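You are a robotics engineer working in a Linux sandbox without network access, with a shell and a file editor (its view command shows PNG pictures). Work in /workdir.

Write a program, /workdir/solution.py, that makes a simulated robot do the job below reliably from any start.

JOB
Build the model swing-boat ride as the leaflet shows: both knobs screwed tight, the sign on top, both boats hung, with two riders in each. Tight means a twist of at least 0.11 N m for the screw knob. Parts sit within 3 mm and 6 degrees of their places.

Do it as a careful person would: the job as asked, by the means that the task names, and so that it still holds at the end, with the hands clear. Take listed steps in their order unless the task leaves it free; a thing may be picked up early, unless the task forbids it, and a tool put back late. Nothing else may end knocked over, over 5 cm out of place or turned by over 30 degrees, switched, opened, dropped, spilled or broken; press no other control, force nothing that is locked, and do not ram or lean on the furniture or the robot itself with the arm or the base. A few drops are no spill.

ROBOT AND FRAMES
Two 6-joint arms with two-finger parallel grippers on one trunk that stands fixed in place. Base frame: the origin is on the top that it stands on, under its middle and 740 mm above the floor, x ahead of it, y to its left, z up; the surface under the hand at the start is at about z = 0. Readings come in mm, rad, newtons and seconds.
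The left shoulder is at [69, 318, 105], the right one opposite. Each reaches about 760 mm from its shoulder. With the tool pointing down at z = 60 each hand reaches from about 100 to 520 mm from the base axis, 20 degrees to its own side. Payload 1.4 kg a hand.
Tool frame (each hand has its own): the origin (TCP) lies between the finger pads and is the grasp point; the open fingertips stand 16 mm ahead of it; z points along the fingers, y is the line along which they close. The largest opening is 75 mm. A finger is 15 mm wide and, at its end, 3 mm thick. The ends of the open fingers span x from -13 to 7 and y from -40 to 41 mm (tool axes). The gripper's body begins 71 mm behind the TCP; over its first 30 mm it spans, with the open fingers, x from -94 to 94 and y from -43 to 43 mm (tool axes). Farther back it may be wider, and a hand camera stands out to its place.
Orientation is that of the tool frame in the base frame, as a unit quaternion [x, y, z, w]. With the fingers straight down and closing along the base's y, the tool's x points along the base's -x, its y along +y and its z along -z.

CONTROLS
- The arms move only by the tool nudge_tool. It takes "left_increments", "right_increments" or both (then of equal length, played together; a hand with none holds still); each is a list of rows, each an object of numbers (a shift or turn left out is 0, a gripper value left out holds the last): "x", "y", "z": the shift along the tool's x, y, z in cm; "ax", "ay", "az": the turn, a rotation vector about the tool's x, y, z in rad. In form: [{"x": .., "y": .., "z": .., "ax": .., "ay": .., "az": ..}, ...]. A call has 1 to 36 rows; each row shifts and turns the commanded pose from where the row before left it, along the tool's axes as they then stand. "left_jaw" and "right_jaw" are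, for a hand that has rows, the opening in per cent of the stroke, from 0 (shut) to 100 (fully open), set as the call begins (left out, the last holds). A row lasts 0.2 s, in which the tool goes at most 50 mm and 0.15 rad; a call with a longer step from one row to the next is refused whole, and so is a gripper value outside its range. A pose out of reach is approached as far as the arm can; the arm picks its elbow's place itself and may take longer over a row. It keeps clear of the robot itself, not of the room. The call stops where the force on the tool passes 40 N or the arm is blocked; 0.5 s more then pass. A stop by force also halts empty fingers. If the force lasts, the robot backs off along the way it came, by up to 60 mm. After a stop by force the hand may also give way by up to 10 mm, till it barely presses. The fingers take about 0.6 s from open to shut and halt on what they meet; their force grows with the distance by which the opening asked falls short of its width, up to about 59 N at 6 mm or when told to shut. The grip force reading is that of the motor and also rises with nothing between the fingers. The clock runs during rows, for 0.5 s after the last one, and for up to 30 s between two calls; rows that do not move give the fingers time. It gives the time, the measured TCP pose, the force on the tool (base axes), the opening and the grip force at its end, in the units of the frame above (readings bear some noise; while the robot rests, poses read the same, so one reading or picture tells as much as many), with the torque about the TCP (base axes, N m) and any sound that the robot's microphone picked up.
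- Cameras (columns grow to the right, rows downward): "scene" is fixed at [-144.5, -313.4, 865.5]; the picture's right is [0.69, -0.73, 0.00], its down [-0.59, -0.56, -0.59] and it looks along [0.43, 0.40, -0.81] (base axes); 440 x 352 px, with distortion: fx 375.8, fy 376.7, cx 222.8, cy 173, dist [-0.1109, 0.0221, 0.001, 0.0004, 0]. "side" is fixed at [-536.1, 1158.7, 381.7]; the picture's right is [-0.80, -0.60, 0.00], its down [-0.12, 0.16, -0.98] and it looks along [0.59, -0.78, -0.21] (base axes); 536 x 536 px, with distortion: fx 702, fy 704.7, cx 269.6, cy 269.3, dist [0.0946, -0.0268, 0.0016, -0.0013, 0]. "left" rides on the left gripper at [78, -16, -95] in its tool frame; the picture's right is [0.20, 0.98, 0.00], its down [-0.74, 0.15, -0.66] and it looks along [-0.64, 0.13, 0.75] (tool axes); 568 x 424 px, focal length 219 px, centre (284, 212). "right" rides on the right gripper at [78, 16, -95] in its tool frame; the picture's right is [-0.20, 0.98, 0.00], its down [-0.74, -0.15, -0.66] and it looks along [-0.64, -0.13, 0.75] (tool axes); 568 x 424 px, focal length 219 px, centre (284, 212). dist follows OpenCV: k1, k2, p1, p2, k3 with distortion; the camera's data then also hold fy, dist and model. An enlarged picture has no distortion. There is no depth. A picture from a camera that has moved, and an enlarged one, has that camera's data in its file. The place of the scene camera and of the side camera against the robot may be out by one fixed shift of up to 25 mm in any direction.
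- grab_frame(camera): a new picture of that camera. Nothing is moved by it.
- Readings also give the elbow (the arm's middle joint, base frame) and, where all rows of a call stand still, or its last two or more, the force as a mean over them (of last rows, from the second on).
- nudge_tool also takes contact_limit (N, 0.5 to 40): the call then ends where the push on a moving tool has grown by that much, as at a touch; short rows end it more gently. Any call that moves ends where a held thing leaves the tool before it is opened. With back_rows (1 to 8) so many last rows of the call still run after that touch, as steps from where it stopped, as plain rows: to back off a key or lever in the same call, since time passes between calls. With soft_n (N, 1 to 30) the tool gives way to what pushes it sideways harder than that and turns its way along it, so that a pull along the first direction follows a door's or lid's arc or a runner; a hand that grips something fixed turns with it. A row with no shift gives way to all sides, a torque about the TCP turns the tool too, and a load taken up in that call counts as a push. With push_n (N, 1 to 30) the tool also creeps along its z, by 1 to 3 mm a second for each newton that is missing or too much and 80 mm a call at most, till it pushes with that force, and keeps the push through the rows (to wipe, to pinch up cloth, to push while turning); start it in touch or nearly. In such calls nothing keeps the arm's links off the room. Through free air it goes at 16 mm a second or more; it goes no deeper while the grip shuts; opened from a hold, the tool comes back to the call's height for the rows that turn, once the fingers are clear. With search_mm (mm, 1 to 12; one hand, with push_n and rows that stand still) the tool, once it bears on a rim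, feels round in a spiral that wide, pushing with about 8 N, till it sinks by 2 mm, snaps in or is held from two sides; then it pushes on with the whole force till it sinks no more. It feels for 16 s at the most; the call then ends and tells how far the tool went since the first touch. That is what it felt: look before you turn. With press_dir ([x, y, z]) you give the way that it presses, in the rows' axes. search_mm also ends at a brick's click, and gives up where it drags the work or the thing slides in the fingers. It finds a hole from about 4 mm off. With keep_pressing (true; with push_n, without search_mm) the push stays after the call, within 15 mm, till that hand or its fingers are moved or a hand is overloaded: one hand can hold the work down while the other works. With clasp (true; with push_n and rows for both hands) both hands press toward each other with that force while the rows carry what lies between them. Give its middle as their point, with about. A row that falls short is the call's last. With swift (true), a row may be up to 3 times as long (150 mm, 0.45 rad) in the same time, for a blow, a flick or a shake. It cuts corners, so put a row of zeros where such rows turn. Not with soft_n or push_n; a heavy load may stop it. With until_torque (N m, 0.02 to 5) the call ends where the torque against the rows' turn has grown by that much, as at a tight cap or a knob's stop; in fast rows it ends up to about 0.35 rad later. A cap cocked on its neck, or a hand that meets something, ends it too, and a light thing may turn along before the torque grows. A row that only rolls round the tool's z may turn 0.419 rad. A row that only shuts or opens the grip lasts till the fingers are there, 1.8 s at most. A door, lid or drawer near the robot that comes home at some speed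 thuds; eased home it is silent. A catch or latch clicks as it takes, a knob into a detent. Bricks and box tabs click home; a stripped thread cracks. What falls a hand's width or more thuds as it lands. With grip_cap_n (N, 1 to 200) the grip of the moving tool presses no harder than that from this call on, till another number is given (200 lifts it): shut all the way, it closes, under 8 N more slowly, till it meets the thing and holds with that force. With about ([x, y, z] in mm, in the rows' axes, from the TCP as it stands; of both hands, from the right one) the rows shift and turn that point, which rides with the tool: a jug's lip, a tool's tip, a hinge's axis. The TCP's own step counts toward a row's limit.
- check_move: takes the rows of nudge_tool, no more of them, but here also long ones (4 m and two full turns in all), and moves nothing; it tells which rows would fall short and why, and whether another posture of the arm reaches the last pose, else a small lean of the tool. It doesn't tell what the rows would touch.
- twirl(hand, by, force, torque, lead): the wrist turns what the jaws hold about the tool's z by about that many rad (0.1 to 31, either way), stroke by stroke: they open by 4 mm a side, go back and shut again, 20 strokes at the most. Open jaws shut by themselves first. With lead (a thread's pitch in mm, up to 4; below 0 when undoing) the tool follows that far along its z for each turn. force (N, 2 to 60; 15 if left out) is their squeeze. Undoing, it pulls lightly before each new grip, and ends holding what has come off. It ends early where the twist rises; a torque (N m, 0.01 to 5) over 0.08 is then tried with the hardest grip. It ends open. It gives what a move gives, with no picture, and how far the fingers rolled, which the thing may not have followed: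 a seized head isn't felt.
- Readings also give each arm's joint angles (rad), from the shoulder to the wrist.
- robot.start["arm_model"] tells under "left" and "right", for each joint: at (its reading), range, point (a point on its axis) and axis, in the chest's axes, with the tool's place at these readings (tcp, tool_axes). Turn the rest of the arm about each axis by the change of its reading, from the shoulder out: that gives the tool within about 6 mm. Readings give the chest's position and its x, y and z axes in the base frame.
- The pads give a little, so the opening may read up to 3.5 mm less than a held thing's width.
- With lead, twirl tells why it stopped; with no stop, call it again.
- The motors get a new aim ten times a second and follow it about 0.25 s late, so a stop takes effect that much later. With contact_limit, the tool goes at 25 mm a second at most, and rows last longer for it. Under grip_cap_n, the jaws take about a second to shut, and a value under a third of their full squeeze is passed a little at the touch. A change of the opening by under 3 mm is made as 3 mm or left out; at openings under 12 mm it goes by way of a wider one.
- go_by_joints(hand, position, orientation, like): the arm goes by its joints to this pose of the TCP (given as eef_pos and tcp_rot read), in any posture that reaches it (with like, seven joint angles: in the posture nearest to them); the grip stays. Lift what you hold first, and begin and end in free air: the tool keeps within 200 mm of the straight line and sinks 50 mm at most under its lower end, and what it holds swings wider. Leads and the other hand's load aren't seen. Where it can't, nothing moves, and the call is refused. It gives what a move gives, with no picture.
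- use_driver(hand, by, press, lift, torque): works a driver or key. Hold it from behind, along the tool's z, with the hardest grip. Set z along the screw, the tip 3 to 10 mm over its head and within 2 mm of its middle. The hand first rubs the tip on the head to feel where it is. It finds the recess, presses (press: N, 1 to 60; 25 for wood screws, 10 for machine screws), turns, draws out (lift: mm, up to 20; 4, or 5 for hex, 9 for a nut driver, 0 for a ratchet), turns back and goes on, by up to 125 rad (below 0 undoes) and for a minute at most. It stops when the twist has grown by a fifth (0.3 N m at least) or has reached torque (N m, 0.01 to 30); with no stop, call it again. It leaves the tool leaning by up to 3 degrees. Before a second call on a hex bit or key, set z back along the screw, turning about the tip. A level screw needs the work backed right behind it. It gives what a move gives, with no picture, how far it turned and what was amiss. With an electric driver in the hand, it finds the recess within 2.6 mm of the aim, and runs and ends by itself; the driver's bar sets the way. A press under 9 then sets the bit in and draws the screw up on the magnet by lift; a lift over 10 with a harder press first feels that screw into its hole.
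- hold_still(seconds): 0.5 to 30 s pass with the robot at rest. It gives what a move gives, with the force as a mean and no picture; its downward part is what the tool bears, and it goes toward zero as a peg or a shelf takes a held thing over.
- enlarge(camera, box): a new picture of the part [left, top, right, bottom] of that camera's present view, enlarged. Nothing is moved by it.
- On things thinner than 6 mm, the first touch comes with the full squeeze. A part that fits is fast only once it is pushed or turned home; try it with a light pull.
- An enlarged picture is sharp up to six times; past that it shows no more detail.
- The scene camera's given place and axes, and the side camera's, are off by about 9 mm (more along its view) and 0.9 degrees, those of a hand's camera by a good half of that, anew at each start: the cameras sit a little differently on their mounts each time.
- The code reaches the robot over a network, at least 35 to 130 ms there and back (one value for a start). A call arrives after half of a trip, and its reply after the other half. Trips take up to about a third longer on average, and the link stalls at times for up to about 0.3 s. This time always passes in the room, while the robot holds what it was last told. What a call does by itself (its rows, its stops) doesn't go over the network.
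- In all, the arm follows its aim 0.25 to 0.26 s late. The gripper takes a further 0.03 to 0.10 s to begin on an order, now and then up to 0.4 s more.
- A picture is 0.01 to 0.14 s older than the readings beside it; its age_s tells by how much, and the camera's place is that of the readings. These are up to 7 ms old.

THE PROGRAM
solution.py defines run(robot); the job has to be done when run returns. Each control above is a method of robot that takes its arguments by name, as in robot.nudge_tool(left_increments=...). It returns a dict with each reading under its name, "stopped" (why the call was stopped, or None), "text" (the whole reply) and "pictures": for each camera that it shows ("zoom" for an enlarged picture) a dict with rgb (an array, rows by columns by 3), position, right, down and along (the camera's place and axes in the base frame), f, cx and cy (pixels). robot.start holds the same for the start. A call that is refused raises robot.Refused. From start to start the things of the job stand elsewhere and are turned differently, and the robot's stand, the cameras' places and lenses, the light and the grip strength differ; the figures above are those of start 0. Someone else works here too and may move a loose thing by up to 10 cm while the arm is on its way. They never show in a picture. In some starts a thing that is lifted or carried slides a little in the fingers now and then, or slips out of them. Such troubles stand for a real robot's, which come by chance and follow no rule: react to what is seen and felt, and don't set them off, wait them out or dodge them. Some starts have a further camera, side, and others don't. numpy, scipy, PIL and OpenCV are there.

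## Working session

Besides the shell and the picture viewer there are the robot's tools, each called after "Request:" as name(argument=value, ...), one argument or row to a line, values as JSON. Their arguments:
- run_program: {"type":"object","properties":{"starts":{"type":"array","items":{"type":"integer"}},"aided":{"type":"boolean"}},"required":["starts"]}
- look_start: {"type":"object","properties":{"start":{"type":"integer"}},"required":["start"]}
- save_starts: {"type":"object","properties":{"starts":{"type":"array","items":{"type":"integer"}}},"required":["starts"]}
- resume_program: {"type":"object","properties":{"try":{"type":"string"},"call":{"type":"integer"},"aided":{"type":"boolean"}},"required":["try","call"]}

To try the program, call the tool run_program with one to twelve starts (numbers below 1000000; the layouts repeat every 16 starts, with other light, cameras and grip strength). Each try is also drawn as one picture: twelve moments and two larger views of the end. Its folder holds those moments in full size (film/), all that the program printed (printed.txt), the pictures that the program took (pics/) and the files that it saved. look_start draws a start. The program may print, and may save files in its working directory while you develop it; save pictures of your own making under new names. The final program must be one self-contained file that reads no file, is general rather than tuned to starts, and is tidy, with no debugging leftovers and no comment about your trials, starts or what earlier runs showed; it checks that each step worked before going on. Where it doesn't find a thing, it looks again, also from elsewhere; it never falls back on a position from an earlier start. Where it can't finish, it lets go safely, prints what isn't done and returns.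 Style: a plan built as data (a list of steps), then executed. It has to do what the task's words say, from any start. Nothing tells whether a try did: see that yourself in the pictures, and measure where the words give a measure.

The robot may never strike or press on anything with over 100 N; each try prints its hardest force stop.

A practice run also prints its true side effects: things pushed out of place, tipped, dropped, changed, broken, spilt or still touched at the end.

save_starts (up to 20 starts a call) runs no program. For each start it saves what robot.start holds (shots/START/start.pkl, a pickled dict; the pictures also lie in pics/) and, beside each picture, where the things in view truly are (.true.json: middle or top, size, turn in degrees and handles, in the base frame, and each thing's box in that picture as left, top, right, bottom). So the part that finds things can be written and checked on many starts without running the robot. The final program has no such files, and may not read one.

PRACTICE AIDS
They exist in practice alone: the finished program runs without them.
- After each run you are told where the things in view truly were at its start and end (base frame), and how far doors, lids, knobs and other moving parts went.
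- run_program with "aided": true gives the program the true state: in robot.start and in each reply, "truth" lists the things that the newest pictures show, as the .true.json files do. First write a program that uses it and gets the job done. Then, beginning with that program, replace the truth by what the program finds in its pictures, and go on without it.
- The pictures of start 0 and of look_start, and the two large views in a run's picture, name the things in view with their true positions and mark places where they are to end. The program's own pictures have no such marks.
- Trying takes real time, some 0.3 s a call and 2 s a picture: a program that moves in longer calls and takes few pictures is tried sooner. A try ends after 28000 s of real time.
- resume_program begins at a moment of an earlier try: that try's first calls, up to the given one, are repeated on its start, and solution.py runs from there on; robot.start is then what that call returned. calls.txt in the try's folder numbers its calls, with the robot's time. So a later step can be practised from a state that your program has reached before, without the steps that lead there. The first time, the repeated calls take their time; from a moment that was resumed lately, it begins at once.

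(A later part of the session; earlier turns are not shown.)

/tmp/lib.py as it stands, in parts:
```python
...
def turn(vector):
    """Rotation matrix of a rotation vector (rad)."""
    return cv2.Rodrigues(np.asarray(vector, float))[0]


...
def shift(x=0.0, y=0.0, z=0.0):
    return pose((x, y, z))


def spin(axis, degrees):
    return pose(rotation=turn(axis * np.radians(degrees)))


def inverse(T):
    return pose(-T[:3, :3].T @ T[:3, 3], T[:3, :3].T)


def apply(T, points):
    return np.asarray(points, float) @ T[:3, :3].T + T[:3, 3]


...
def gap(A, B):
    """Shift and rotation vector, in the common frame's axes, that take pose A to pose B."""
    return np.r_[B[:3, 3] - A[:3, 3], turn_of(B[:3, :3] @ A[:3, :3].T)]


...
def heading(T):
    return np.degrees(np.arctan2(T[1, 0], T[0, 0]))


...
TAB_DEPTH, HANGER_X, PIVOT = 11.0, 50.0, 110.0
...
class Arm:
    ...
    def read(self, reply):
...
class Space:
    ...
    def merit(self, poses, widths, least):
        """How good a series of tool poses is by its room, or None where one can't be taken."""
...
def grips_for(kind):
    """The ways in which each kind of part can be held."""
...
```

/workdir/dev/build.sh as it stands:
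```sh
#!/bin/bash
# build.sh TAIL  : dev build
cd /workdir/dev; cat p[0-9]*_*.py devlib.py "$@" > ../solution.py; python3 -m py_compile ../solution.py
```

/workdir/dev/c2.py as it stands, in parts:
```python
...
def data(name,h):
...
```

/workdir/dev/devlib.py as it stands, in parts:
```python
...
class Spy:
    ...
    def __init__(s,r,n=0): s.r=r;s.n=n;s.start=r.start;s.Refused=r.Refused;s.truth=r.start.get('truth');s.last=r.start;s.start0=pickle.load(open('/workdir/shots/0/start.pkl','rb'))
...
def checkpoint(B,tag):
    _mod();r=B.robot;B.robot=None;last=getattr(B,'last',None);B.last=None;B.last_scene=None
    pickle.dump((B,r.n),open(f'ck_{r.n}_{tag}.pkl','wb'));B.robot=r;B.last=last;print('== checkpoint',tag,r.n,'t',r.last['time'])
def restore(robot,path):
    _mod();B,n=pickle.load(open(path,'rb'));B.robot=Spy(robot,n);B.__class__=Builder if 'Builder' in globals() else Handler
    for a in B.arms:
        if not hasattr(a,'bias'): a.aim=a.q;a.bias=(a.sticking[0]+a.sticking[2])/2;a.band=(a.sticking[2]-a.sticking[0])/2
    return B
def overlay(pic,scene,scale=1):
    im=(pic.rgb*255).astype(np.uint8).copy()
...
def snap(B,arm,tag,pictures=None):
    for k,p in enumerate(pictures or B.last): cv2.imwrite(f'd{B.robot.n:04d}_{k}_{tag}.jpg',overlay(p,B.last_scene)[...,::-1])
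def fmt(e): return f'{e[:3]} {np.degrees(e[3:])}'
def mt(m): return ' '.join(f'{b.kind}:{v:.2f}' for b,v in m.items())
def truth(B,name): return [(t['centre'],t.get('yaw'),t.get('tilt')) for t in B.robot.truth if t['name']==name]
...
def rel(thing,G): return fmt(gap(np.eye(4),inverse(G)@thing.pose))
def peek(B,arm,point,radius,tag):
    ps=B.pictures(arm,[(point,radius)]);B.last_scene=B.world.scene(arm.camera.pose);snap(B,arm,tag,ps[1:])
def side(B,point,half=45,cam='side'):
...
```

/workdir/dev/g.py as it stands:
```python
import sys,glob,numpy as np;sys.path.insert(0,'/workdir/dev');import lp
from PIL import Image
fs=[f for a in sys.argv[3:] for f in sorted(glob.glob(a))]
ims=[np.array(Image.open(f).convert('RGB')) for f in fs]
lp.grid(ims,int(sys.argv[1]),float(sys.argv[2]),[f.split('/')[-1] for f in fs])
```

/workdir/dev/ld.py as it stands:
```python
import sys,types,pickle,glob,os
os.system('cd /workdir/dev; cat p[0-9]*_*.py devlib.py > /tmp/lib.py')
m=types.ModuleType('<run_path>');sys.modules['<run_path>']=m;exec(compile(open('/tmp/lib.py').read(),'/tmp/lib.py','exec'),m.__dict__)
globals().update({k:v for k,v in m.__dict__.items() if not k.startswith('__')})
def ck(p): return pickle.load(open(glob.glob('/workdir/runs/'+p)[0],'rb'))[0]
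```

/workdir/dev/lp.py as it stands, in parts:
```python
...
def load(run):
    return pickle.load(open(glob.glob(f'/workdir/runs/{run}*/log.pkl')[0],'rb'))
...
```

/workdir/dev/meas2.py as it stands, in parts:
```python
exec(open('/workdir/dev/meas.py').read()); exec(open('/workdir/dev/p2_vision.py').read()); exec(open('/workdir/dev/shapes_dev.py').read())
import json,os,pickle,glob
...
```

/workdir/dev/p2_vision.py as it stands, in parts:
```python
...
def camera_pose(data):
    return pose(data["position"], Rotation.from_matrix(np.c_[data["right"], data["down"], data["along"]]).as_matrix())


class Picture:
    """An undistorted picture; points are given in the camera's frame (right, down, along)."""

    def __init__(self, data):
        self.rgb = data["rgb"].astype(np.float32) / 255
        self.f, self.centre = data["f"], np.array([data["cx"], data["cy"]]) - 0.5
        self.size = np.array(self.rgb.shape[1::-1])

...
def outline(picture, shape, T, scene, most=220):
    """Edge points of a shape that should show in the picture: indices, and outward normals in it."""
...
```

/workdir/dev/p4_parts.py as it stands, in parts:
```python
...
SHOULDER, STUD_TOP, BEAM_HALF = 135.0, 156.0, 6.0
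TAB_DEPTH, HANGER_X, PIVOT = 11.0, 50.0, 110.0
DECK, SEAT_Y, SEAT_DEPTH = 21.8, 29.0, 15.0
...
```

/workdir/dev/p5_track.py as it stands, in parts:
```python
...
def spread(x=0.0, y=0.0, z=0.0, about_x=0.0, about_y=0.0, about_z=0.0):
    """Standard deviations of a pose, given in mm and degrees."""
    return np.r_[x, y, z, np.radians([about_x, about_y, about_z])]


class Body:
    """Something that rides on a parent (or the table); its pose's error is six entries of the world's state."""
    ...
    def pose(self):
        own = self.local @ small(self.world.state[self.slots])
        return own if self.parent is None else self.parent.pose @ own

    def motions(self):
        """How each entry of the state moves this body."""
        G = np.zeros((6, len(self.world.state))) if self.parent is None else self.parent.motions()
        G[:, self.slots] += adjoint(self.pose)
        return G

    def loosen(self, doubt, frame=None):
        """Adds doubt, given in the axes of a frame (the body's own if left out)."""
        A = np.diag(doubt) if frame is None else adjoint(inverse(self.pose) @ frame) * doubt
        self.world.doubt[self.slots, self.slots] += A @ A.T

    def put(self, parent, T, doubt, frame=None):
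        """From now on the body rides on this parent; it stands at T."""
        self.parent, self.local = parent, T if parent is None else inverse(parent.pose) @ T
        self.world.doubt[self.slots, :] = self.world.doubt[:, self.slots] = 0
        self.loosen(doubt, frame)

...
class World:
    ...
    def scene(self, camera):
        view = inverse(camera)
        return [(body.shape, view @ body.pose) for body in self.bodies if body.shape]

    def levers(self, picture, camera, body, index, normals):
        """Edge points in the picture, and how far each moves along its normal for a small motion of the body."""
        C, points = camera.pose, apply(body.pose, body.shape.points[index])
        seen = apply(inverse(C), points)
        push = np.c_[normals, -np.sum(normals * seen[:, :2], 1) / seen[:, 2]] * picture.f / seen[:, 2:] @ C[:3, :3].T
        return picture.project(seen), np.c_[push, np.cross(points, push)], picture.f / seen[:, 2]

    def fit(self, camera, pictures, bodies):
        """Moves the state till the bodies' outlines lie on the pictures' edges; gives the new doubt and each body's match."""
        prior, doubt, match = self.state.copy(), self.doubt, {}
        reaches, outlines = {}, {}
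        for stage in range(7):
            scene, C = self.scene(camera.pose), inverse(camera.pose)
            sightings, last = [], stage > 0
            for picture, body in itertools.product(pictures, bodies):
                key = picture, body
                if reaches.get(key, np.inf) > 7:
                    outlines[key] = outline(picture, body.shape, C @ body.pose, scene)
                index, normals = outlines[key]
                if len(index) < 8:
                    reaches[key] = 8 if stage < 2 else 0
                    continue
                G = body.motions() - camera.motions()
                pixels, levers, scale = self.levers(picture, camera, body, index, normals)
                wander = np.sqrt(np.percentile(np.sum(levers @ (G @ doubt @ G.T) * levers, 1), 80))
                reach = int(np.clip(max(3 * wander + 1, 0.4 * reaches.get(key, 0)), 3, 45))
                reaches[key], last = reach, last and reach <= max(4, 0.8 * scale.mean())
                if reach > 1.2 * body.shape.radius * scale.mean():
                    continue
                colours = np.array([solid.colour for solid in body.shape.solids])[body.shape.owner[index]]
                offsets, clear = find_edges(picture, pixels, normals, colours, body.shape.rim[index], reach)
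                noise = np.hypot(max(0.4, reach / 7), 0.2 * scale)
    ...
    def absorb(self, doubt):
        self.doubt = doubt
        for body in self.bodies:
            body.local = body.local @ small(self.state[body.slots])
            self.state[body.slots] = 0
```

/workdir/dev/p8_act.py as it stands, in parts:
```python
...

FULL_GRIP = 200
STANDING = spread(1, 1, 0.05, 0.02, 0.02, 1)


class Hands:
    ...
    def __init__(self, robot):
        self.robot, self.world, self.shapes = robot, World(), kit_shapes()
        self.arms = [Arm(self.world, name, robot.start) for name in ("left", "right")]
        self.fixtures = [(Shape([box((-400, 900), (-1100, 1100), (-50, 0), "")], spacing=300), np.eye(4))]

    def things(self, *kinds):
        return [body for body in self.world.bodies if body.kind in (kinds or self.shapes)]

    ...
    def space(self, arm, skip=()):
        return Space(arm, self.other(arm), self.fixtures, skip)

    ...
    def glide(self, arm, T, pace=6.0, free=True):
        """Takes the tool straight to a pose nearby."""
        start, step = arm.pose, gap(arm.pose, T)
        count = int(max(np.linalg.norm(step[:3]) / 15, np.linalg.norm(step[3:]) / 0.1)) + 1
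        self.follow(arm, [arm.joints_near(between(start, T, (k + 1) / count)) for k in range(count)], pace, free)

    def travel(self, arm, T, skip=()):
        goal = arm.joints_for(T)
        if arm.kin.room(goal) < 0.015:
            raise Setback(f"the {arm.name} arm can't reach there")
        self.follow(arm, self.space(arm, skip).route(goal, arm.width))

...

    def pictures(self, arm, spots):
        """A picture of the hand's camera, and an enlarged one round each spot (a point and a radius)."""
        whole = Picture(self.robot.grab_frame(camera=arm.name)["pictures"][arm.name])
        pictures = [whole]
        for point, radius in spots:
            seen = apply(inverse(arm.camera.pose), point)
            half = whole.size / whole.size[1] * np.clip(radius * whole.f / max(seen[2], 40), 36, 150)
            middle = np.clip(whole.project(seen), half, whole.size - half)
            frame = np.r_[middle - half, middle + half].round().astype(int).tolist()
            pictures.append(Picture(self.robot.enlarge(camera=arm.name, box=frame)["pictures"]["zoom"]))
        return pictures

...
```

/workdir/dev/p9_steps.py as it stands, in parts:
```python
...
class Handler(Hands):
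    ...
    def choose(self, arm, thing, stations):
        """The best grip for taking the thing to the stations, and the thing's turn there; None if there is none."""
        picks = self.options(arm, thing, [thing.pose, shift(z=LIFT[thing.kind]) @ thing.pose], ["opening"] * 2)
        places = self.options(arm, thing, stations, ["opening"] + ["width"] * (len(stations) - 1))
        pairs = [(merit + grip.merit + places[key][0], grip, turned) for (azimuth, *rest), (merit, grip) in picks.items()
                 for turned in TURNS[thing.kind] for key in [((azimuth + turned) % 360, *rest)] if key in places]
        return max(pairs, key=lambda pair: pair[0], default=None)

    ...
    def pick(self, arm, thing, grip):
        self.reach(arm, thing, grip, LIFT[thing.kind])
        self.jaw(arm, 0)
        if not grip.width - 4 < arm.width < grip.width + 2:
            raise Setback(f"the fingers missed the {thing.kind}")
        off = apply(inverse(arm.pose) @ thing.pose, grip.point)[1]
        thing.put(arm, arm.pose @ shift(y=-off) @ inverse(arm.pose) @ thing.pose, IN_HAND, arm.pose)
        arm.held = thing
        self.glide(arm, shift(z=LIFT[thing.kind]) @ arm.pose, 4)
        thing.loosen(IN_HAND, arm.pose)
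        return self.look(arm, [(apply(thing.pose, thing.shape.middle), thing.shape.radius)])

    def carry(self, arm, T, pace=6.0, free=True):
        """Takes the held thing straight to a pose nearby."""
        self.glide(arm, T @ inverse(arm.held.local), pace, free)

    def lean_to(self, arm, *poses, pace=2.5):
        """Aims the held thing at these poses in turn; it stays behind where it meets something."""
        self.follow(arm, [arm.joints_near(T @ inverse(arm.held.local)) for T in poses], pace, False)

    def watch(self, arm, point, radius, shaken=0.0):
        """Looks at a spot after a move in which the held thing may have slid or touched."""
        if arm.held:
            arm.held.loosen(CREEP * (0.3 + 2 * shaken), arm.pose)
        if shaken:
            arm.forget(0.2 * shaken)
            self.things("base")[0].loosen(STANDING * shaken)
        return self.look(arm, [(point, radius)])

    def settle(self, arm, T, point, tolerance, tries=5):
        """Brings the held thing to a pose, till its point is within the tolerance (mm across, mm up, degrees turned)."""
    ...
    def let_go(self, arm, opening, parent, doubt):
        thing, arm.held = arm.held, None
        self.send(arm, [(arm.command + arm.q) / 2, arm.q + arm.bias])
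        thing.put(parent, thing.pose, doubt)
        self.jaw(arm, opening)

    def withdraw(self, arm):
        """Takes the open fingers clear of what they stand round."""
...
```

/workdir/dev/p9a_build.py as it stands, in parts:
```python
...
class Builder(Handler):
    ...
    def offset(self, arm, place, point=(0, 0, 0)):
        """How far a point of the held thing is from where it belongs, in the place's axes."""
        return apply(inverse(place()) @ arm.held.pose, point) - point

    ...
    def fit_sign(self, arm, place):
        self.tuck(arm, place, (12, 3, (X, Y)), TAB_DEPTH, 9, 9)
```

View /tmp/m.png

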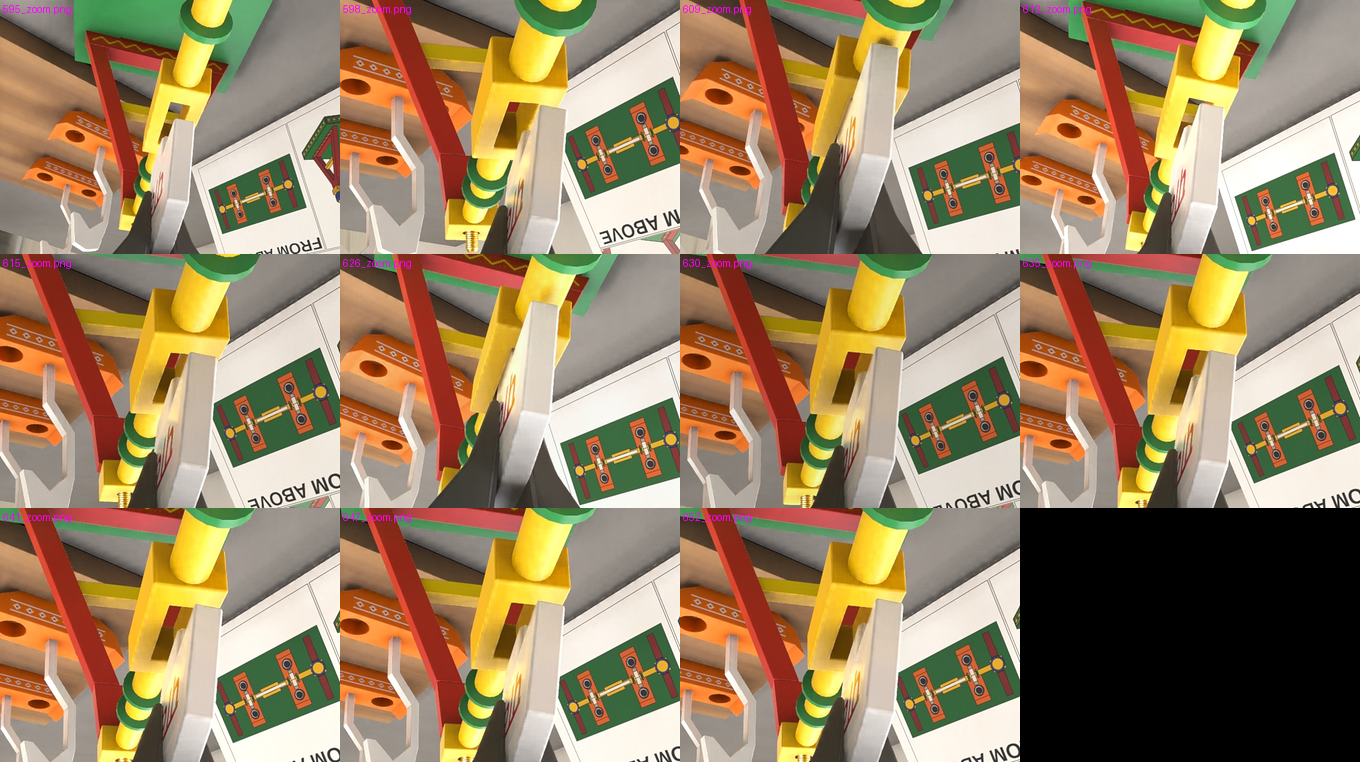

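```bash
cd /workdir/dev; python3 - <<'E'
s=open('p2_vision.py').read()
s=s.replace('''    def __init__(self, data):
        self.rgb = data["rgb"].astype(np.float32) / 255
''','''    def __init__(self, data, camera):
        self.rgb, self.camera = data["rgb"].astype(np.float32) / 255, camera
''')
open('p2_vision.py','w').write(s)
s=open('p5_track.py').read()
s=s.replace("def levers(self, picture, camera, body, index, normals):","def levers(self, picture, body, index, normals):")
s=s.replace("C, points = camera.pose, apply","C, points = picture.camera.pose, apply")
s=s.replace("def fit(self, camera, pictures, bodies):","def fit(self, pictures, bodies):")
s=s.replace("""            scene, C = self.scene(camera.pose), inverse(camera.pose)
""","""            scenes = {picture: self.scene(picture.camera.pose) for picture in pictures}
""")
s=s.replace("outline(picture, body.shape, C @ body.pose, scene)","outline(picture, body.shape, inverse(picture.camera.pose) @ body.pose, scenes[picture])")
s=s.replace("body.motions() - camera.motions()","body.motions() - picture.camera.motions()")
s=s.replace("self.levers(picture, camera, body, index, normals)","self.levers(picture, body, index, normals)")
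open('p5_track.py','w').write(s)
s=open('p8_act.py').read()
a=s.index("    def pictures(");
s=s[:a]+'''    def view(self, name):
        return Picture(self.robot.grab_frame(camera=name)["pictures"][name], self.cameras[name])

    def zoom(self, name, point, radius):
        """An enlarged picture of a ball round a point."""
        lens = self.lenses[name]
        seen, size = apply(inverse(self.cameras[name].pose), point), np.array(lens["rgb"].shape[1::-1])
        half = size / size[1] * np.clip(radius * lens["f"] / max(seen[2], 40), size[1] / 12, 150)
        slope = seen[:2] / max(seen[2], 40)
        slope *= 1 + lens.get("dist", [0])[0] * min(slope @ slope, 1)
        middle = np.clip(slope * lens["f"] + [lens["cx"], lens["cy"]], half, size - half)
        frame = np.r_[middle - half, middle + half].round().astype(int).tolist()
        return Picture(self.robot.enlarge(camera=name, box=frame)["pictures"]["zoom"], self.cameras[name])

    def study(self, pictures, extra=()):
        """Updates the world from pictures; gives how well each thing in view matched."""
        doubt, match = self.world.fit(pictures, self.things() + list(extra))
        self.world.absorb(doubt)
        self.last, self.last_scene = pictures, [self.world.scene(p.camera.pose) for p in pictures]
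        return match

    def look(self, arm, spots=(), extra=(), overhead=False):
        """Looks with the hand's camera, closely at each spot (a point and a radius), and also with the fixed one if asked."""
        pictures = [self.view(arm.name)] + [self.zoom(arm.name, *spot) for spot in spots]
        if overhead:
            self.cameras["scene"].loosen(SHIMMER)
            pictures += [self.zoom("scene", *spot) for spot in spots]
        return self.study(pictures, extra)
'''
s=s.replace("FULL_GRIP = 200\n","FULL_GRIP = 200\nSHIMMER = spread(0, 0, 0.5, 0.04, 0.04, 0.02)\n")
s=s.replace("""        self.fixtures = [""","""        self.lenses = robot.start["pictures"]
        self.cameras = {arm.name: arm.camera for arm in self.arms}
        self.cameras["scene"] = Body(self.world, "camera", None, None, camera_pose(self.lenses["scene"]), spread(16, 16, 18, 0.8, 0.8, 0.8))
        self.fixtures = [""")
open('p8_act.py','w').write(s)
s=open('p9_steps.py').read()
s=s.replace("return self.look(arm, [(point, radius)])","return self.look(arm, [(point, radius)], overhead=True)")
s=s.replace("return self.look(arm, [(apply(thing.pose, thing.shape.middle), thing.shape.radius)])","return self.look(arm, [(apply(thing.pose, thing.shape.middle), thing.shape.radius)], overhead=True)")
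open('p9_steps.py','w').write(s)
s=open('devlib.py').read()
s=s.replace("enumerate(pictures or B.last): cv2.imwrite(f'd{B.robot.n:04d}_{k}_{tag}.jpg',overlay(p,B.last_scene)","enumerate(B.last): cv2.imwrite(f'd{B.robot.n:04d}_{k}_{tag}.jpg',overlay(p,B.last_scene[k])")
s=s.replace("ps=B.pictures(arm,[(point,radius)]);B.last_scene=B.world.scene(arm.camera.pose);snap(B,arm,tag,ps[1:])","B.last=[B.zoom(arm.name,point,radius)];B.last_scene=[B.world.scene(arm.camera.pose)];snap(B,arm,tag)")
s=s.replace("    return B\ndef overlay","""    if not hasattr(B,'lenses'):
        B.lenses=B.robot.start0['pictures'];B.cameras={a.name:a.camera for a in B.arms};B.cameras['scene']=Body(B.world,'camera',None,None,camera_pose(B.lenses['scene']),spread(16,16,18,.8,.8,.8))
        for a in B.arms: a.cache=(None,None)
        ps=[B.zoom('scene',np.array([320,170,50.]),330)];print(mt(B.study(ps)));snap(B,None,'scene');print(mt(B.study(ps)))
    return B
def overlay""")
open('devlib.py','w').write(s)
E
python3 -c "
import pickle;d=pickle.load(open('/workdir/shots/0/start.pkl','rb'))
for k,v in d['pictures'].items(): print(k,{a:(b if a!='rgb' else b.shape) for a,b in v.items()})"
cat > x12.py <<'E'
def run(robot):
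    t0=time.time()
    B=restore(robot,'/workdir/runs/030_start0/ck_533_sign0.pkl')
    L=B.arms[0];base=B.things('base')[0];th=sg=L.held
    place=lambda:base.pose@shift(0,0,169)
    for k in range(5):
        B.fit_sign(L,place);print('  ',truth(B,'ride sign'),truth(B,'ride base'));snap(B,L,'in')
        if k<4: B.glide(L,shift(z=20)@L.pose,3,False);B.watch(L,place()[:3,3],40,1)
    B.let_go(L,30,base,spread(1,1,2,2,1,1));B.withdraw(L);m=B.look(L);print(rel(sg,place()),truth(B,'ride sign'),truth(B,'cross beam'));snap(B,L,'done')
    sg.put(base,place(),spread(.3,.3,.1,.1,.2,.3));checkpoint(B,'sign');print(time.time()-t0)
E
./build.sh x12.py
```

```text
scene {'position': array([-144.5, -313.4,  865.5]), 'right': array([ 0.688 , -0.7257,  0.    ]), 'down': array([-0.5875, -0.557 , -0.587 ]), 'along': array([ 0.426 ,  0.4039, -0.8096]), 'f': 375.8, 'cx': 222.8, 'cy': 173.0, 'fy': 376.7, 'dist': array([-0.1109,  0.0221,  0.001 ,  0.0004,  0.    ]), 'model': 'radial', 'age_s': 0.083, 'rgb': (352, 440, 3)}
right {'position': array([ 323.4, -281.1,  217.3]), 'right': array([0.2032, 0.9791, 0.0058]), 'down': array([ 0.7514, -0.1598,  0.6404]), 'along': array([ 0.6279, -0.1257, -0.7681]), 'f': 219.2, 'cx': 284.0, 'cy': 212.0, 'age_s': 0.028, 'rgb': (424, 568, 3)}
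left {'position': array([113. , 610.9, 206.1]), 'right': array([-0.2078,  0.9782,  0.0022]), 'down': array([0.7314, 0.1539, 0.6643]), 'along': array([ 0.6495,  0.1397, -0.7474]), 'f': 219.2, 'cx': 284.0, 'cy': 212.0, 'age_s': 0.03, 'rgb': (424, 568, 3)}
side {'position': array([-536.1, 1158.7,  381.7]), 'right': array([-0.7976, -0.6032,  0.    ]), 'down': array([-0.1247,  0.1649, -0.9784]), 'along': array([ 0.5902, -0.7803, -0.2068]), 'f': 702.0, 'cx': 269.6, 'cy': 269.3, 'fy': 704.7, 'dist': array([ 0.0946, -0.0268,  0.0016, -0.0013,  0.    ]), 'model': 'radial', 'age_s': 0.11, 'rgb': (536, 536, 3)}
```

Request:
resume_program(
  try="030_start0",
  call=533,
  aided=true,
)

```text
start 0: the program ran to its end; ended at 998 s after 87 calls; force stops 0; side effects: none; picture: runs/033_start0/film.png
truly, at the start (base frame, mm): ride base middle [338.0, 174.0, 11.0], turned -79.0 degrees; a-frame middle [374.0, 496.0, 91.0], turned -100.0 degrees; a-frame middle [357.0, 398.0, 91.0], turned -100.0 degrees; cross beam middle [187.0, 499.0, 34.0], turned -100.0 degrees; swing boat middle [389.0, -34.0, 88.0], turned -85.0 degrees; swing boat middle [398.0, -134.0, 88.0], turned -85.0 degrees; rider doll middle [218.0, -35.0, 39.0], turned -85.0 degrees; rider doll middle [223.0, -90.0, 39.0], turned -85.0 degrees; rider doll middle [228.0, -145.0, 39.0], turned -85.0 degrees; rider doll middle [234.0, -199.0, 39.0], turned -85.0 degrees; ride sign middle [291.0, -114.0, 33.0], turned -85.0 degrees; screw knob middle [261.0, 516.0, 34.0], turned -100.0 degrees; screw knob middle [244.0, 418.0, 34.0], turned -100.0 degrees; frame board middle [295.0, 480.0, 14.0], turned -100.0 degrees; boat board middle [326.0, -111.0, 10.0], turned -85.0 degrees
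truly, at the end (base frame, mm): ride base middle [324.0, 168.0, 11.0], turned -62.0 degrees; a-frame middle [277.0, 256.0, 93.0], turned 117.0 degrees; a-frame middle [369.0, 79.0, 93.0], turned 118.0 degrees; cross beam middle [323.0, 167.0, 163.0], turned 118.0 degrees; swing boat middle [389.0, -34.0, 88.0], turned -85.0 degrees; swing boat middle [398.0, -134.0, 88.0], turned -85.0 degrees; rider doll middle [218.0, -35.0, 39.0], turned -85.0 degrees; rider doll middle [223.0, -90.0, 39.0], turned -85.0 degrees; rider doll middle [228.0, -145.0, 39.0], turned -85.0 degrees; rider doll middle [234.0, -199.0, 39.0], turned -85.0 degrees; ride sign middle [323.0, 167.0, 182.0], turned -60.0 degrees; screw knob middle [261.0, 516.0, 34.0], turned -100.0 degrees; screw knob middle [277.0, 256.0, 183.0], turned 162.0 degrees; swing-boat ride leaflet middle [614.0, 174.0, 133.0], turned -91.0 degrees; boat board middle [326.0, -111.0, 10.0], turned -85.0 degrees; frame board middle [295.0, 480.0, 14.0], turned -100.0 degrees
board:0.68 board:0.85 base:0.54 frame:0.84 frame:0.73 knob:0.90 knob:0.90 beam:0.67 boat:0.66 boat:0.66 rider:0.72 rider:0.64 rider:0.63 rider:0.38 sign:0.83
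board:0.68 board:0.87 base:0.55 frame:0.80 frame:0.70 knob:0.89 knob:0.88 beam:0.65 boat:0.66 boat:0.64 rider:0.68 rider:0.58 rider:0.76 rider:0.30 sign:0.86
[-2.4 -1.3 -2.7] [ 0.5 -2.  -6.4] [ -0.2  -0.6 -10.1] [0.48 0.17 1.08] [ 0.61 -0.41  0.73]
   [([324.0, 167.0, 182.0], -61.0, 1)] [([324.0, 168.0, 11.0], -62.0, 0)]
[-1.1 -2.5 -3.1] [ 0.7 -1.9 -7.4] [ 0.56 -0.25  1.37] [0.13 0.55 0.74]
   [([323.0, 166.0, 182.0], -61.0, 2)] [([324.0, 168.0, 11.0], -62.0, 0)]
[-2.  -1.9 -1.3] [-0.6 -0.4 -8. ] [ 0.55 -0.32  1.51] [0.34 0.08 0.82]
   [([324.0, 166.0, 182.0], -60.0, 2)] [([324.0, 168.0, 11.0], -62.0, 0)]
[-1.5 -1.3 -2.7] [-0.1 -0.3 -8. ] [ 0.28 -0.49  1.66] [0.15 0.14 0.77]
   [([323.0, 167.0, 182.0], -60.0, 2)] [([324.0, 168.0, 11.0], -62.0, 0)]
[-1.  -1.1 -3.2] [ 0.2 -1.2 -7.4] [ 0.61 -0.3   1.26] [-0.07 -0.05  0.88]
   [([323.0, 166.0, 182.0], -61.0, 1)] [([324.0, 168.0, 11.0], -62.0, 0)]
[0.21 0.52 0.1 ] [ 0.56 -0.32  2.51] [([323.0, 167.0, 182.0], -60.0, 0)] [([323.0, 167.0, 163.0], 118.0, 0)]
== checkpoint sign 620 t 998.4
99.02093720436096
```

```bash
cd /workdir/runs/033_start0; python3 ../../dev/g.py 3 0.9 'd*scene.jpg' $(ls d*_[12]_in.jpg | head -4)
```

```text
(no output)
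```

View /tmp/m.png

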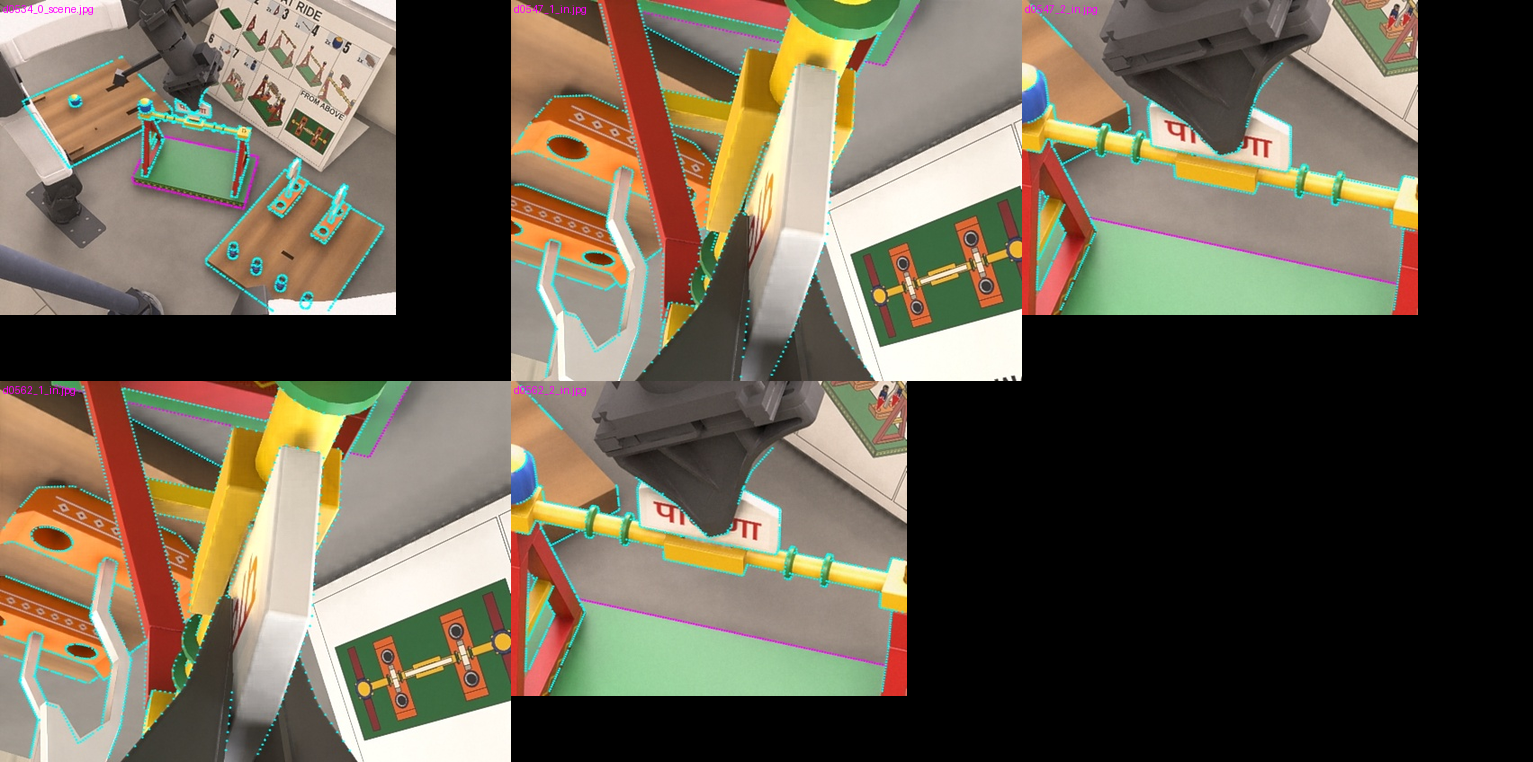

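```bash
cd /workdir/dev; cat >> p9a_build.py <<'E'

    def hang_boat(self, arm, place):
        """Brings the hook in over the bar from behind and lowers it between the collars."""
        hook = PIVOT * Z
        for behind, above, pace in ((28, 17, 10), (0, 16, 5)):
            self.carry(arm, place() @ shift(0, behind, above), pace)
            self.watch(arm, apply(place(), hook), 45)
            self.settle(arm, place() @ shift(0, behind, above), hook, (1.5, 2, 2))
        self.settle(arm, place() @ shift(z=4), hook, (0.8, 1.5, 2))
        self.lean_to(arm, place() @ shift(z=-0.7))
        self.watch(arm, apply(place(), hook), 45, 0.3)
        print(self.offset(arm, place, hook),rel(arm.held,place()))
E
cat > x13.py <<'E'
def run(robot):
    B=restore(robot,'/workdir/runs/033_start0/ck_620_sign.pkl')
    L=B.arms[0];base=B.things('base')[0]
    for bt,s in zip(B.things('boat'),(1,-1)):
        place=lambda:base.pose@shift(s*50,0,53);G=place()
        m,g,tn=B.choose(L,bt,[G,G@shift(0,0,17),G@shift(0,35,17),G@shift(0,70,17)]);print(m,g.azimuth,g.tilt,g.width)
        m=B.pick(L,bt,g);print(mt(m),L.width,fmt(gap(inverse(g.pose),bt.local)));snap(B,L,'held')
        B.travel(L,place()@shift(0,70,17)@inverse(bt.local));B.watch(L,apply(G,PIVOT*Z),90);snap(B,L,'over')
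        B.hang_boat(L,place);snap(B,L,'in');print(truth(B,'swing boat'))
        B.let_go(L,g.opening,base,spread(1,3,1,2,1,2));B.withdraw(L);m=B.watch(L,apply(G,60*Z),80);print(rel(bt,place()),truth(B,'swing boat'),truth(B,'ride sign'));snap(B,L,'done')
    checkpoint(B,'boats')
E
./build.sh x13.py
```

```text
(no output)
```

Request:
resume_program(
  try="033_start0",
  call=620,
  aided=true,
)

```text
start 0: the program ran to its end; ended at 1066 s after 90 calls; force stops 0; side effects: none; picture: runs/034_start0/film.png
truly, at the start (base frame, mm): ride base middle [338.0, 174.0, 11.0], turned -79.0 degrees; a-frame middle [374.0, 496.0, 91.0], turned -100.0 degrees; a-frame middle [357.0, 398.0, 91.0], turned -100.0 degrees; cross beam middle [187.0, 499.0, 34.0], turned -100.0 degrees; swing boat middle [389.0, -34.0, 88.0], turned -85.0 degrees; swing boat middle [398.0, -134.0, 88.0], turned -85.0 degrees; rider doll middle [218.0, -35.0, 39.0], turned -85.0 degrees; rider doll middle [223.0, -90.0, 39.0], turned -85.0 degrees; rider doll middle [228.0, -145.0, 39.0], turned -85.0 degrees; rider doll middle [234.0, -199.0, 39.0], turned -85.0 degrees; ride sign middle [291.0, -114.0, 33.0], turned -85.0 degrees; screw knob middle [261.0, 516.0, 34.0], turned -100.0 degrees; screw knob middle [244.0, 418.0, 34.0], turned -100.0 degrees; frame board middle [295.0, 480.0, 14.0], turned -100.0 degrees; boat board middle [326.0, -111.0, 10.0], turned -85.0 degrees
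truly, at the end (base frame, mm): ride base middle [324.0, 168.0, 11.0], turned -62.0 degrees; a-frame middle [277.0, 257.0, 93.0], turned 117.0 degrees; a-frame middle [369.0, 79.0, 93.0], turned 118.0 degrees; cross beam middle [323.0, 167.0, 163.0], turned 118.0 degrees; swing boat middle [347.0, 122.0, 124.0], turned -62.0 degrees; swing boat middle [300.0, 211.0, 124.0], turned -62.0 degrees; rider doll middle [218.0, -35.0, 39.0], turned -85.0 degrees; rider doll middle [223.0, -90.0, 39.0], turned -85.0 degrees; rider doll middle [228.0, -145.0, 39.0], turned -85.0 degrees; rider doll middle [234.0, -199.0, 39.0], turned -85.0 degrees; ride sign middle [324.0, 167.0, 182.0], turned -60.0 degrees; screw knob middle [261.0, 516.0, 34.0], turned -100.0 degrees; screw knob middle [277.0, 257.0, 183.0], turned 162.0 degrees; frame board middle [295.0, 480.0, 14.0], turned -100.0 degrees; swing-boat ride leaflet middle [614.0, 174.0, 133.0], turned -91.0 degrees; boat board middle [326.0, -111.0, 10.0], turned -85.0 degrees
0.4712788059087516 90 60 7.6
board:1.00 base:0.85 frame:0.87 beam:0.96 boat:0.58 boat:0.42 7.0 [ 0.52  1.27 -3.  ] [-0.06 -0.15  0.59]
[ 1.05 -0.37  2.6 ] [2.34 0.14 2.6 ] [ 0.27 -0.67 -0.14]
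[([347.0, 122.0, 124.0], -62.0, 1), ([398.0, -134.0, 88.0], -85.0, 0)]
[ 2.13 -1.14  3.17] [ 0.52 -0.47  0.16] [([347.0, 122.0, 124.0], -62.0, 0), ([398.0, -134.0, 88.0], -85.0, 0)] [([323.0, 167.0, 182.0], -60.0, 0)]
0.2047791904310733 90 60 7.6
board:0.91 base:0.73 boat:0.53 7.3 [-2.32 -0.9  -3.54] [ 0.27 -0.26 -0.35]
[0.28 0.06 2.81] [2.06 0.61 2.82] [ 0.29 -0.93  0.13]
[([347.0, 122.0, 124.0], -62.0, 0), ([301.0, 211.0, 124.0], -62.0, 1)]
[ 1.34 -0.73  2.98] [ 0.13 -0.31  0.23] [([347.0, 122.0, 124.0], -62.0, 0), ([300.0, 211.0, 124.0], -62.0, 0)] [([324.0, 167.0, 182.0], -60.0, 0)]
== checkpoint boats 710 t 1065.7
```

```bash
cd /workdir/runs/034_start0; python3 ../../dev/g.py 4 0.7 'd*_[12]_*.jpg'
```

```text
(no output)
```

View /tmp/m.png

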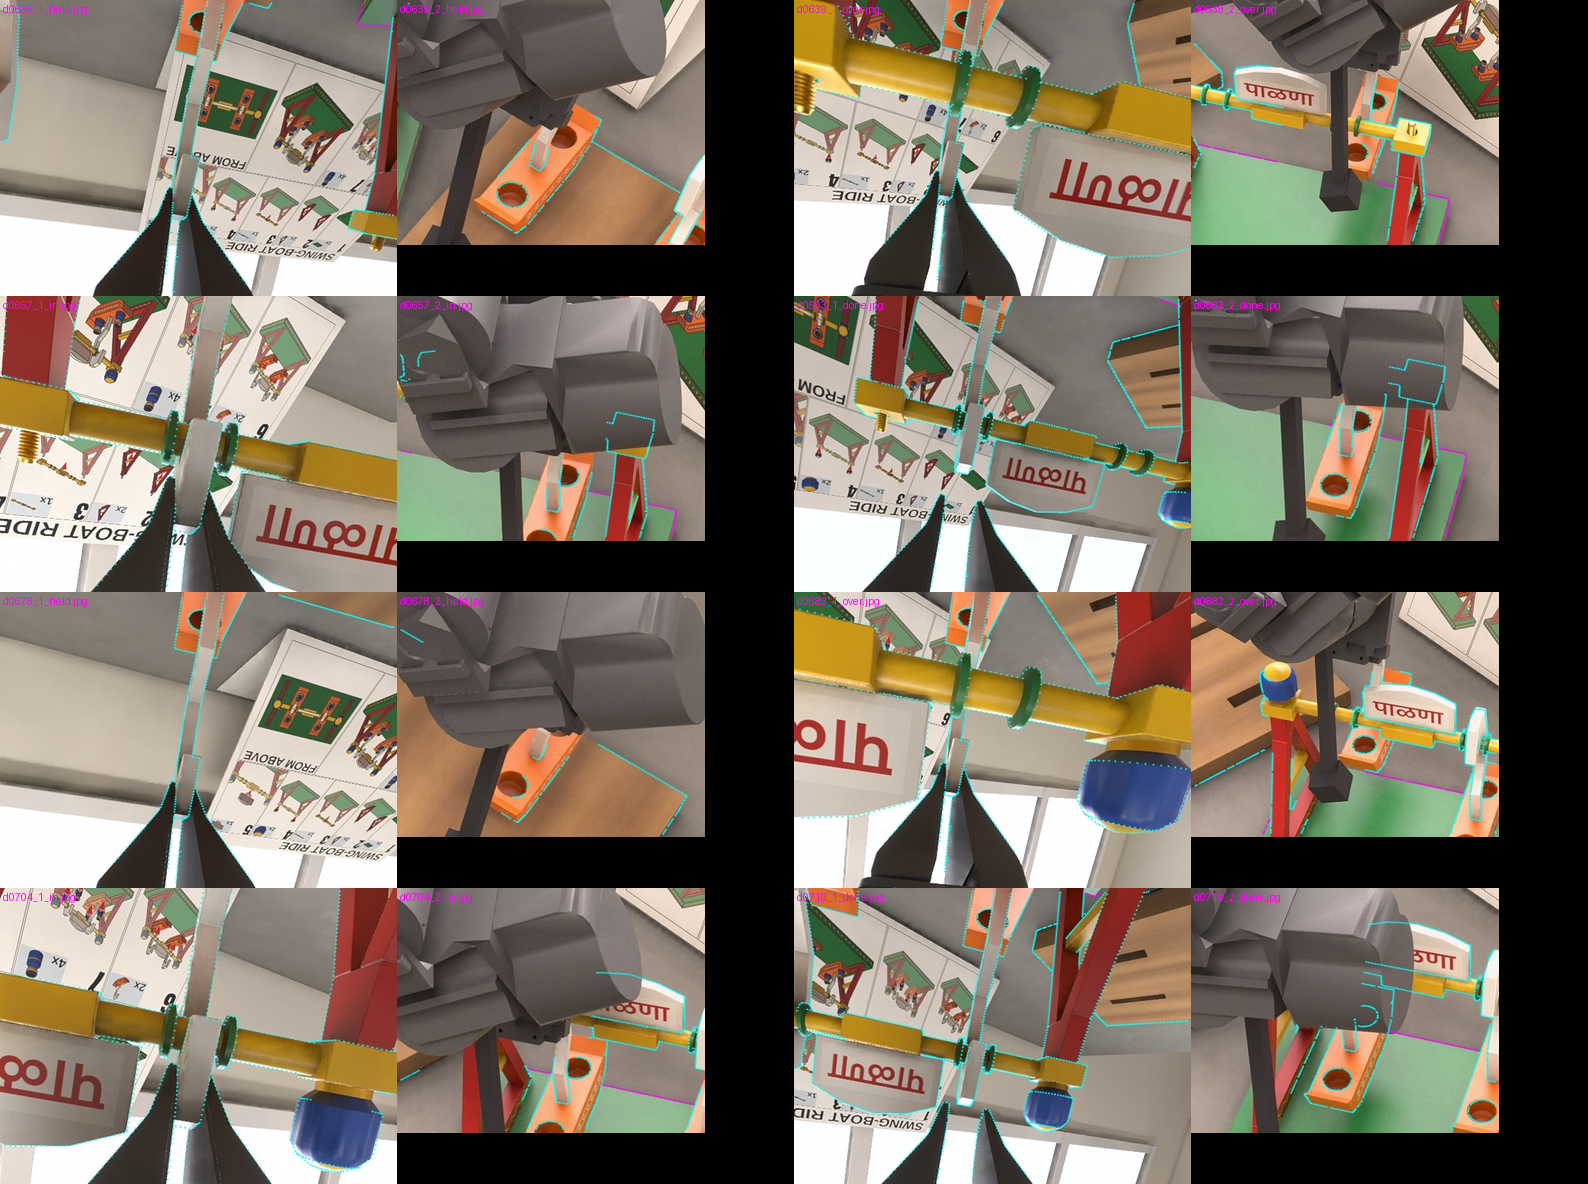

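```bash
cd /workdir/dev; sed -i 's/TAB_DEPTH, HANGER_X, PIVOT = 11.0, 50.0, 110.0/TAB_DEPTH, HANGER_X, PIVOT = 11.0, 50.0, 107.0/' p4_parts.py; cat > t2.py <<'E'
exec(open('/workdir/dev/ld.py').read())
import time
B=ck('034*/ck_710*');L=B.arms[0];base=B.things('base')[0];rd=B.things('rider')[0];sp=B.space(L,[rd])
for bt in B.things('boat'):
  for e in(1,-1):
    t0=time.time();G=bt.pose@shift(0,e*29,DECK);res=[]
    for g in grips_for('rider'):
        m=sp.merit([G@shift(z=-6)@g.pose,G@shift(z=8)@g.pose],[27,18],1)
        if m is None: continue
        ok=[]
        for d in range(0,360,45):
            u=np.array([np.cos(np.radians(d)),np.sin(np.radians(d)),0])
            m2=sp.merit([G@pose(a*u+z*Z,turn(np.cross(Z,u)*np.radians(18)))@shift(*-9*u)@g.pose for a,z in((1,4),(10,-3.5))],[18,18],1)
            if m2 is not None: ok.append((round(min(m,m2),1),d))
        res.append((max(ok)[0] if ok else -9,round(m,1),g.azimuth,g.tilt,[d for _,d in sorted(ok,reverse=True)]))
    print(e,len(res),round(time.time()-t0,1));[print('   ',r) for r in sorted(res,reverse=True)[:5]]
E
OMP_NUM_THREADS=1 python3 t2.py
```

```text
1 11 1.1
    (np.float64(-0.0), np.float64(-0.0), 90, 0, [135])
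    (np.float64(-0.1), np.float64(-0.1), 100, -5, [135])
    (np.float64(-0.2), np.float64(-0.2), 120, -15, [180, 135])
    (np.float64(-0.2), np.float64(-0.2), 110, -5, [135])
    (np.float64(-0.2), np.float64(-0.2), 110, -10, [180, 135])
-1 21 1.8
    (np.float64(0.3), np.float64(0.3), 280, -5, [315, 270, 225])
    (np.float64(0.2), np.float64(0.2), 280, -10, [315, 180, 270])
    (np.float64(0.2), np.float64(0.2), 270, -5, [315, 270, 225])
    (np.float64(0.2), np.float64(0.2), 270, -10, [315, 270, 180, 225])
    (np.float64(0.1), np.float64(0.2), 290, -10, [315, 270, 180])
1 15 1.3
    (np.float64(0.2), np.float64(0.2), 100, -5, [180, 135])
    (np.float64(0.2), np.float64(0.2), 90, 0, [180, 135])
    (np.float64(0.1), np.float64(0.1), 90, -5, [180, 135])
    (np.float64(0.1), np.float64(0.1), 80, -5, [180, 135])
    (np.float64(-0.0), np.float64(-0.0), 110, -10, [180, 135])
-1 19 1.7
    (np.float64(0.3), np.float64(0.3), 280, -5, [315, 225, 270, 180])
    (np.float64(0.2), np.float64(0.2), 290, -5, [315, 225, 270])
    (np.float64(0.2), np.float64(0.2), 290, -10, [315, 180, 270, 225])
    (np.float64(0.2), np.float64(0.2), 280, -10, [315, 180, 0, 270, 225])
    (np.float64(0.1), np.float64(0.1), 300, -15, [180, 315, 225])
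```

```bash
cd /workdir/dev; cat > x14.py <<'E'
def swung(B,bt,k=1): bt.loosen(spread(.3,.1,.1,3,.7,1)*k,bt.pose@shift(z=PIVOT))
def seat(B,L,bt,e,theta,tries=1):
    rd=L.held;hole=lambda:bt.pose@shift(0,e*29,DECK);tn=heading(inverse(hole())@rd.pose)
    def at(u,a,z,part=1): return hole()@pose(a*u+z*Z,turn(np.cross(Z,u)*np.radians(theta*part)))@shift(*-8.8*u)@spin(Z,tn)
    sp=B.space(L,[rd]);ways=[np.array([np.cos(d),np.sin(d),0]) for d in np.radians(range(0,360,30))]
    m,u=max(((sp.merit([at(u,a,z)@inverse(rd.local) for a,z in((1,4),(10,-3.5))],[18,18],.5) or -9,u) for u in ways),key=lambda x:x[0])
    V=apply(spin(Z,-tn),8.8*u);low=lambda:(np.array([u,np.cross(Z,u),Z])@apply(inverse(hole())@rd.pose,V)).round(1)
    a0=1 if theta>14 else 6 if theta else 8.8
    B.carry(L,at(u,a0,5),10);swung(B,bt);B.watch(L,hole()[:3,3],30);B.settle(L,at(u,a0,2.2),V,(.6,.8,5),6);o=[low()];snap(B,L,'a')
    if theta:
        B.lean_to(L,at(u,a0+.5,-1),at(u,10,-3.5),pace=1.5);o.append(low())
        B.lean_to(L,at(u,10,-4.5,.5),at(u,9.5,-7,0),pace=1.5);o.append(low())
    else: B.lean_to(L,at(u,8.8,-5),pace=1.5);o.append(low())
    swung(B,bt,2);m=B.watch(L,hole()[:3,3],30,.3);snap(B,L,'b');o.append(low());print(theta,u[:2],*o,truth(B,'swing boat')[0],truth(B,'rider doll')[0])
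    return low()[2]<-3
def run(robot):
    B=restore(robot,'/workdir/runs/034_start0/ck_710_boats.pkl')
    L=B.arms[0];base=B.things('base')[0];bt=B.things('boat')[0];rd=B.things('rider')[0];e=1
    G=bt.pose@shift(0,e*29,DECK)
    m,g,tn=B.choose(L,rd,[G@shift(z=-6),G@shift(z=14)]);print(m,g.azimuth,g.tilt,tn)
    m=B.pick(L,rd,g);print(mt(m),L.width,fmt(gap(inverse(g.pose),rd.local)));snap(B,L,'held')
    B.travel(L,G@shift(z=16)@spin(Z,tn)@inverse(rd.local));swung(B,bt);B.watch(L,G[:3,3],40);snap(B,L,'over');checkpoint(B,'rider0')
    for th in(18,18,18,10,10,10,0,0,0):
        ok=seat(B,L,bt,e,th)
        B.glide(L,shift(z=13 if ok else 7)@L.pose,3,False)
E
./build.sh x14.py
```

```text
(no output)
```

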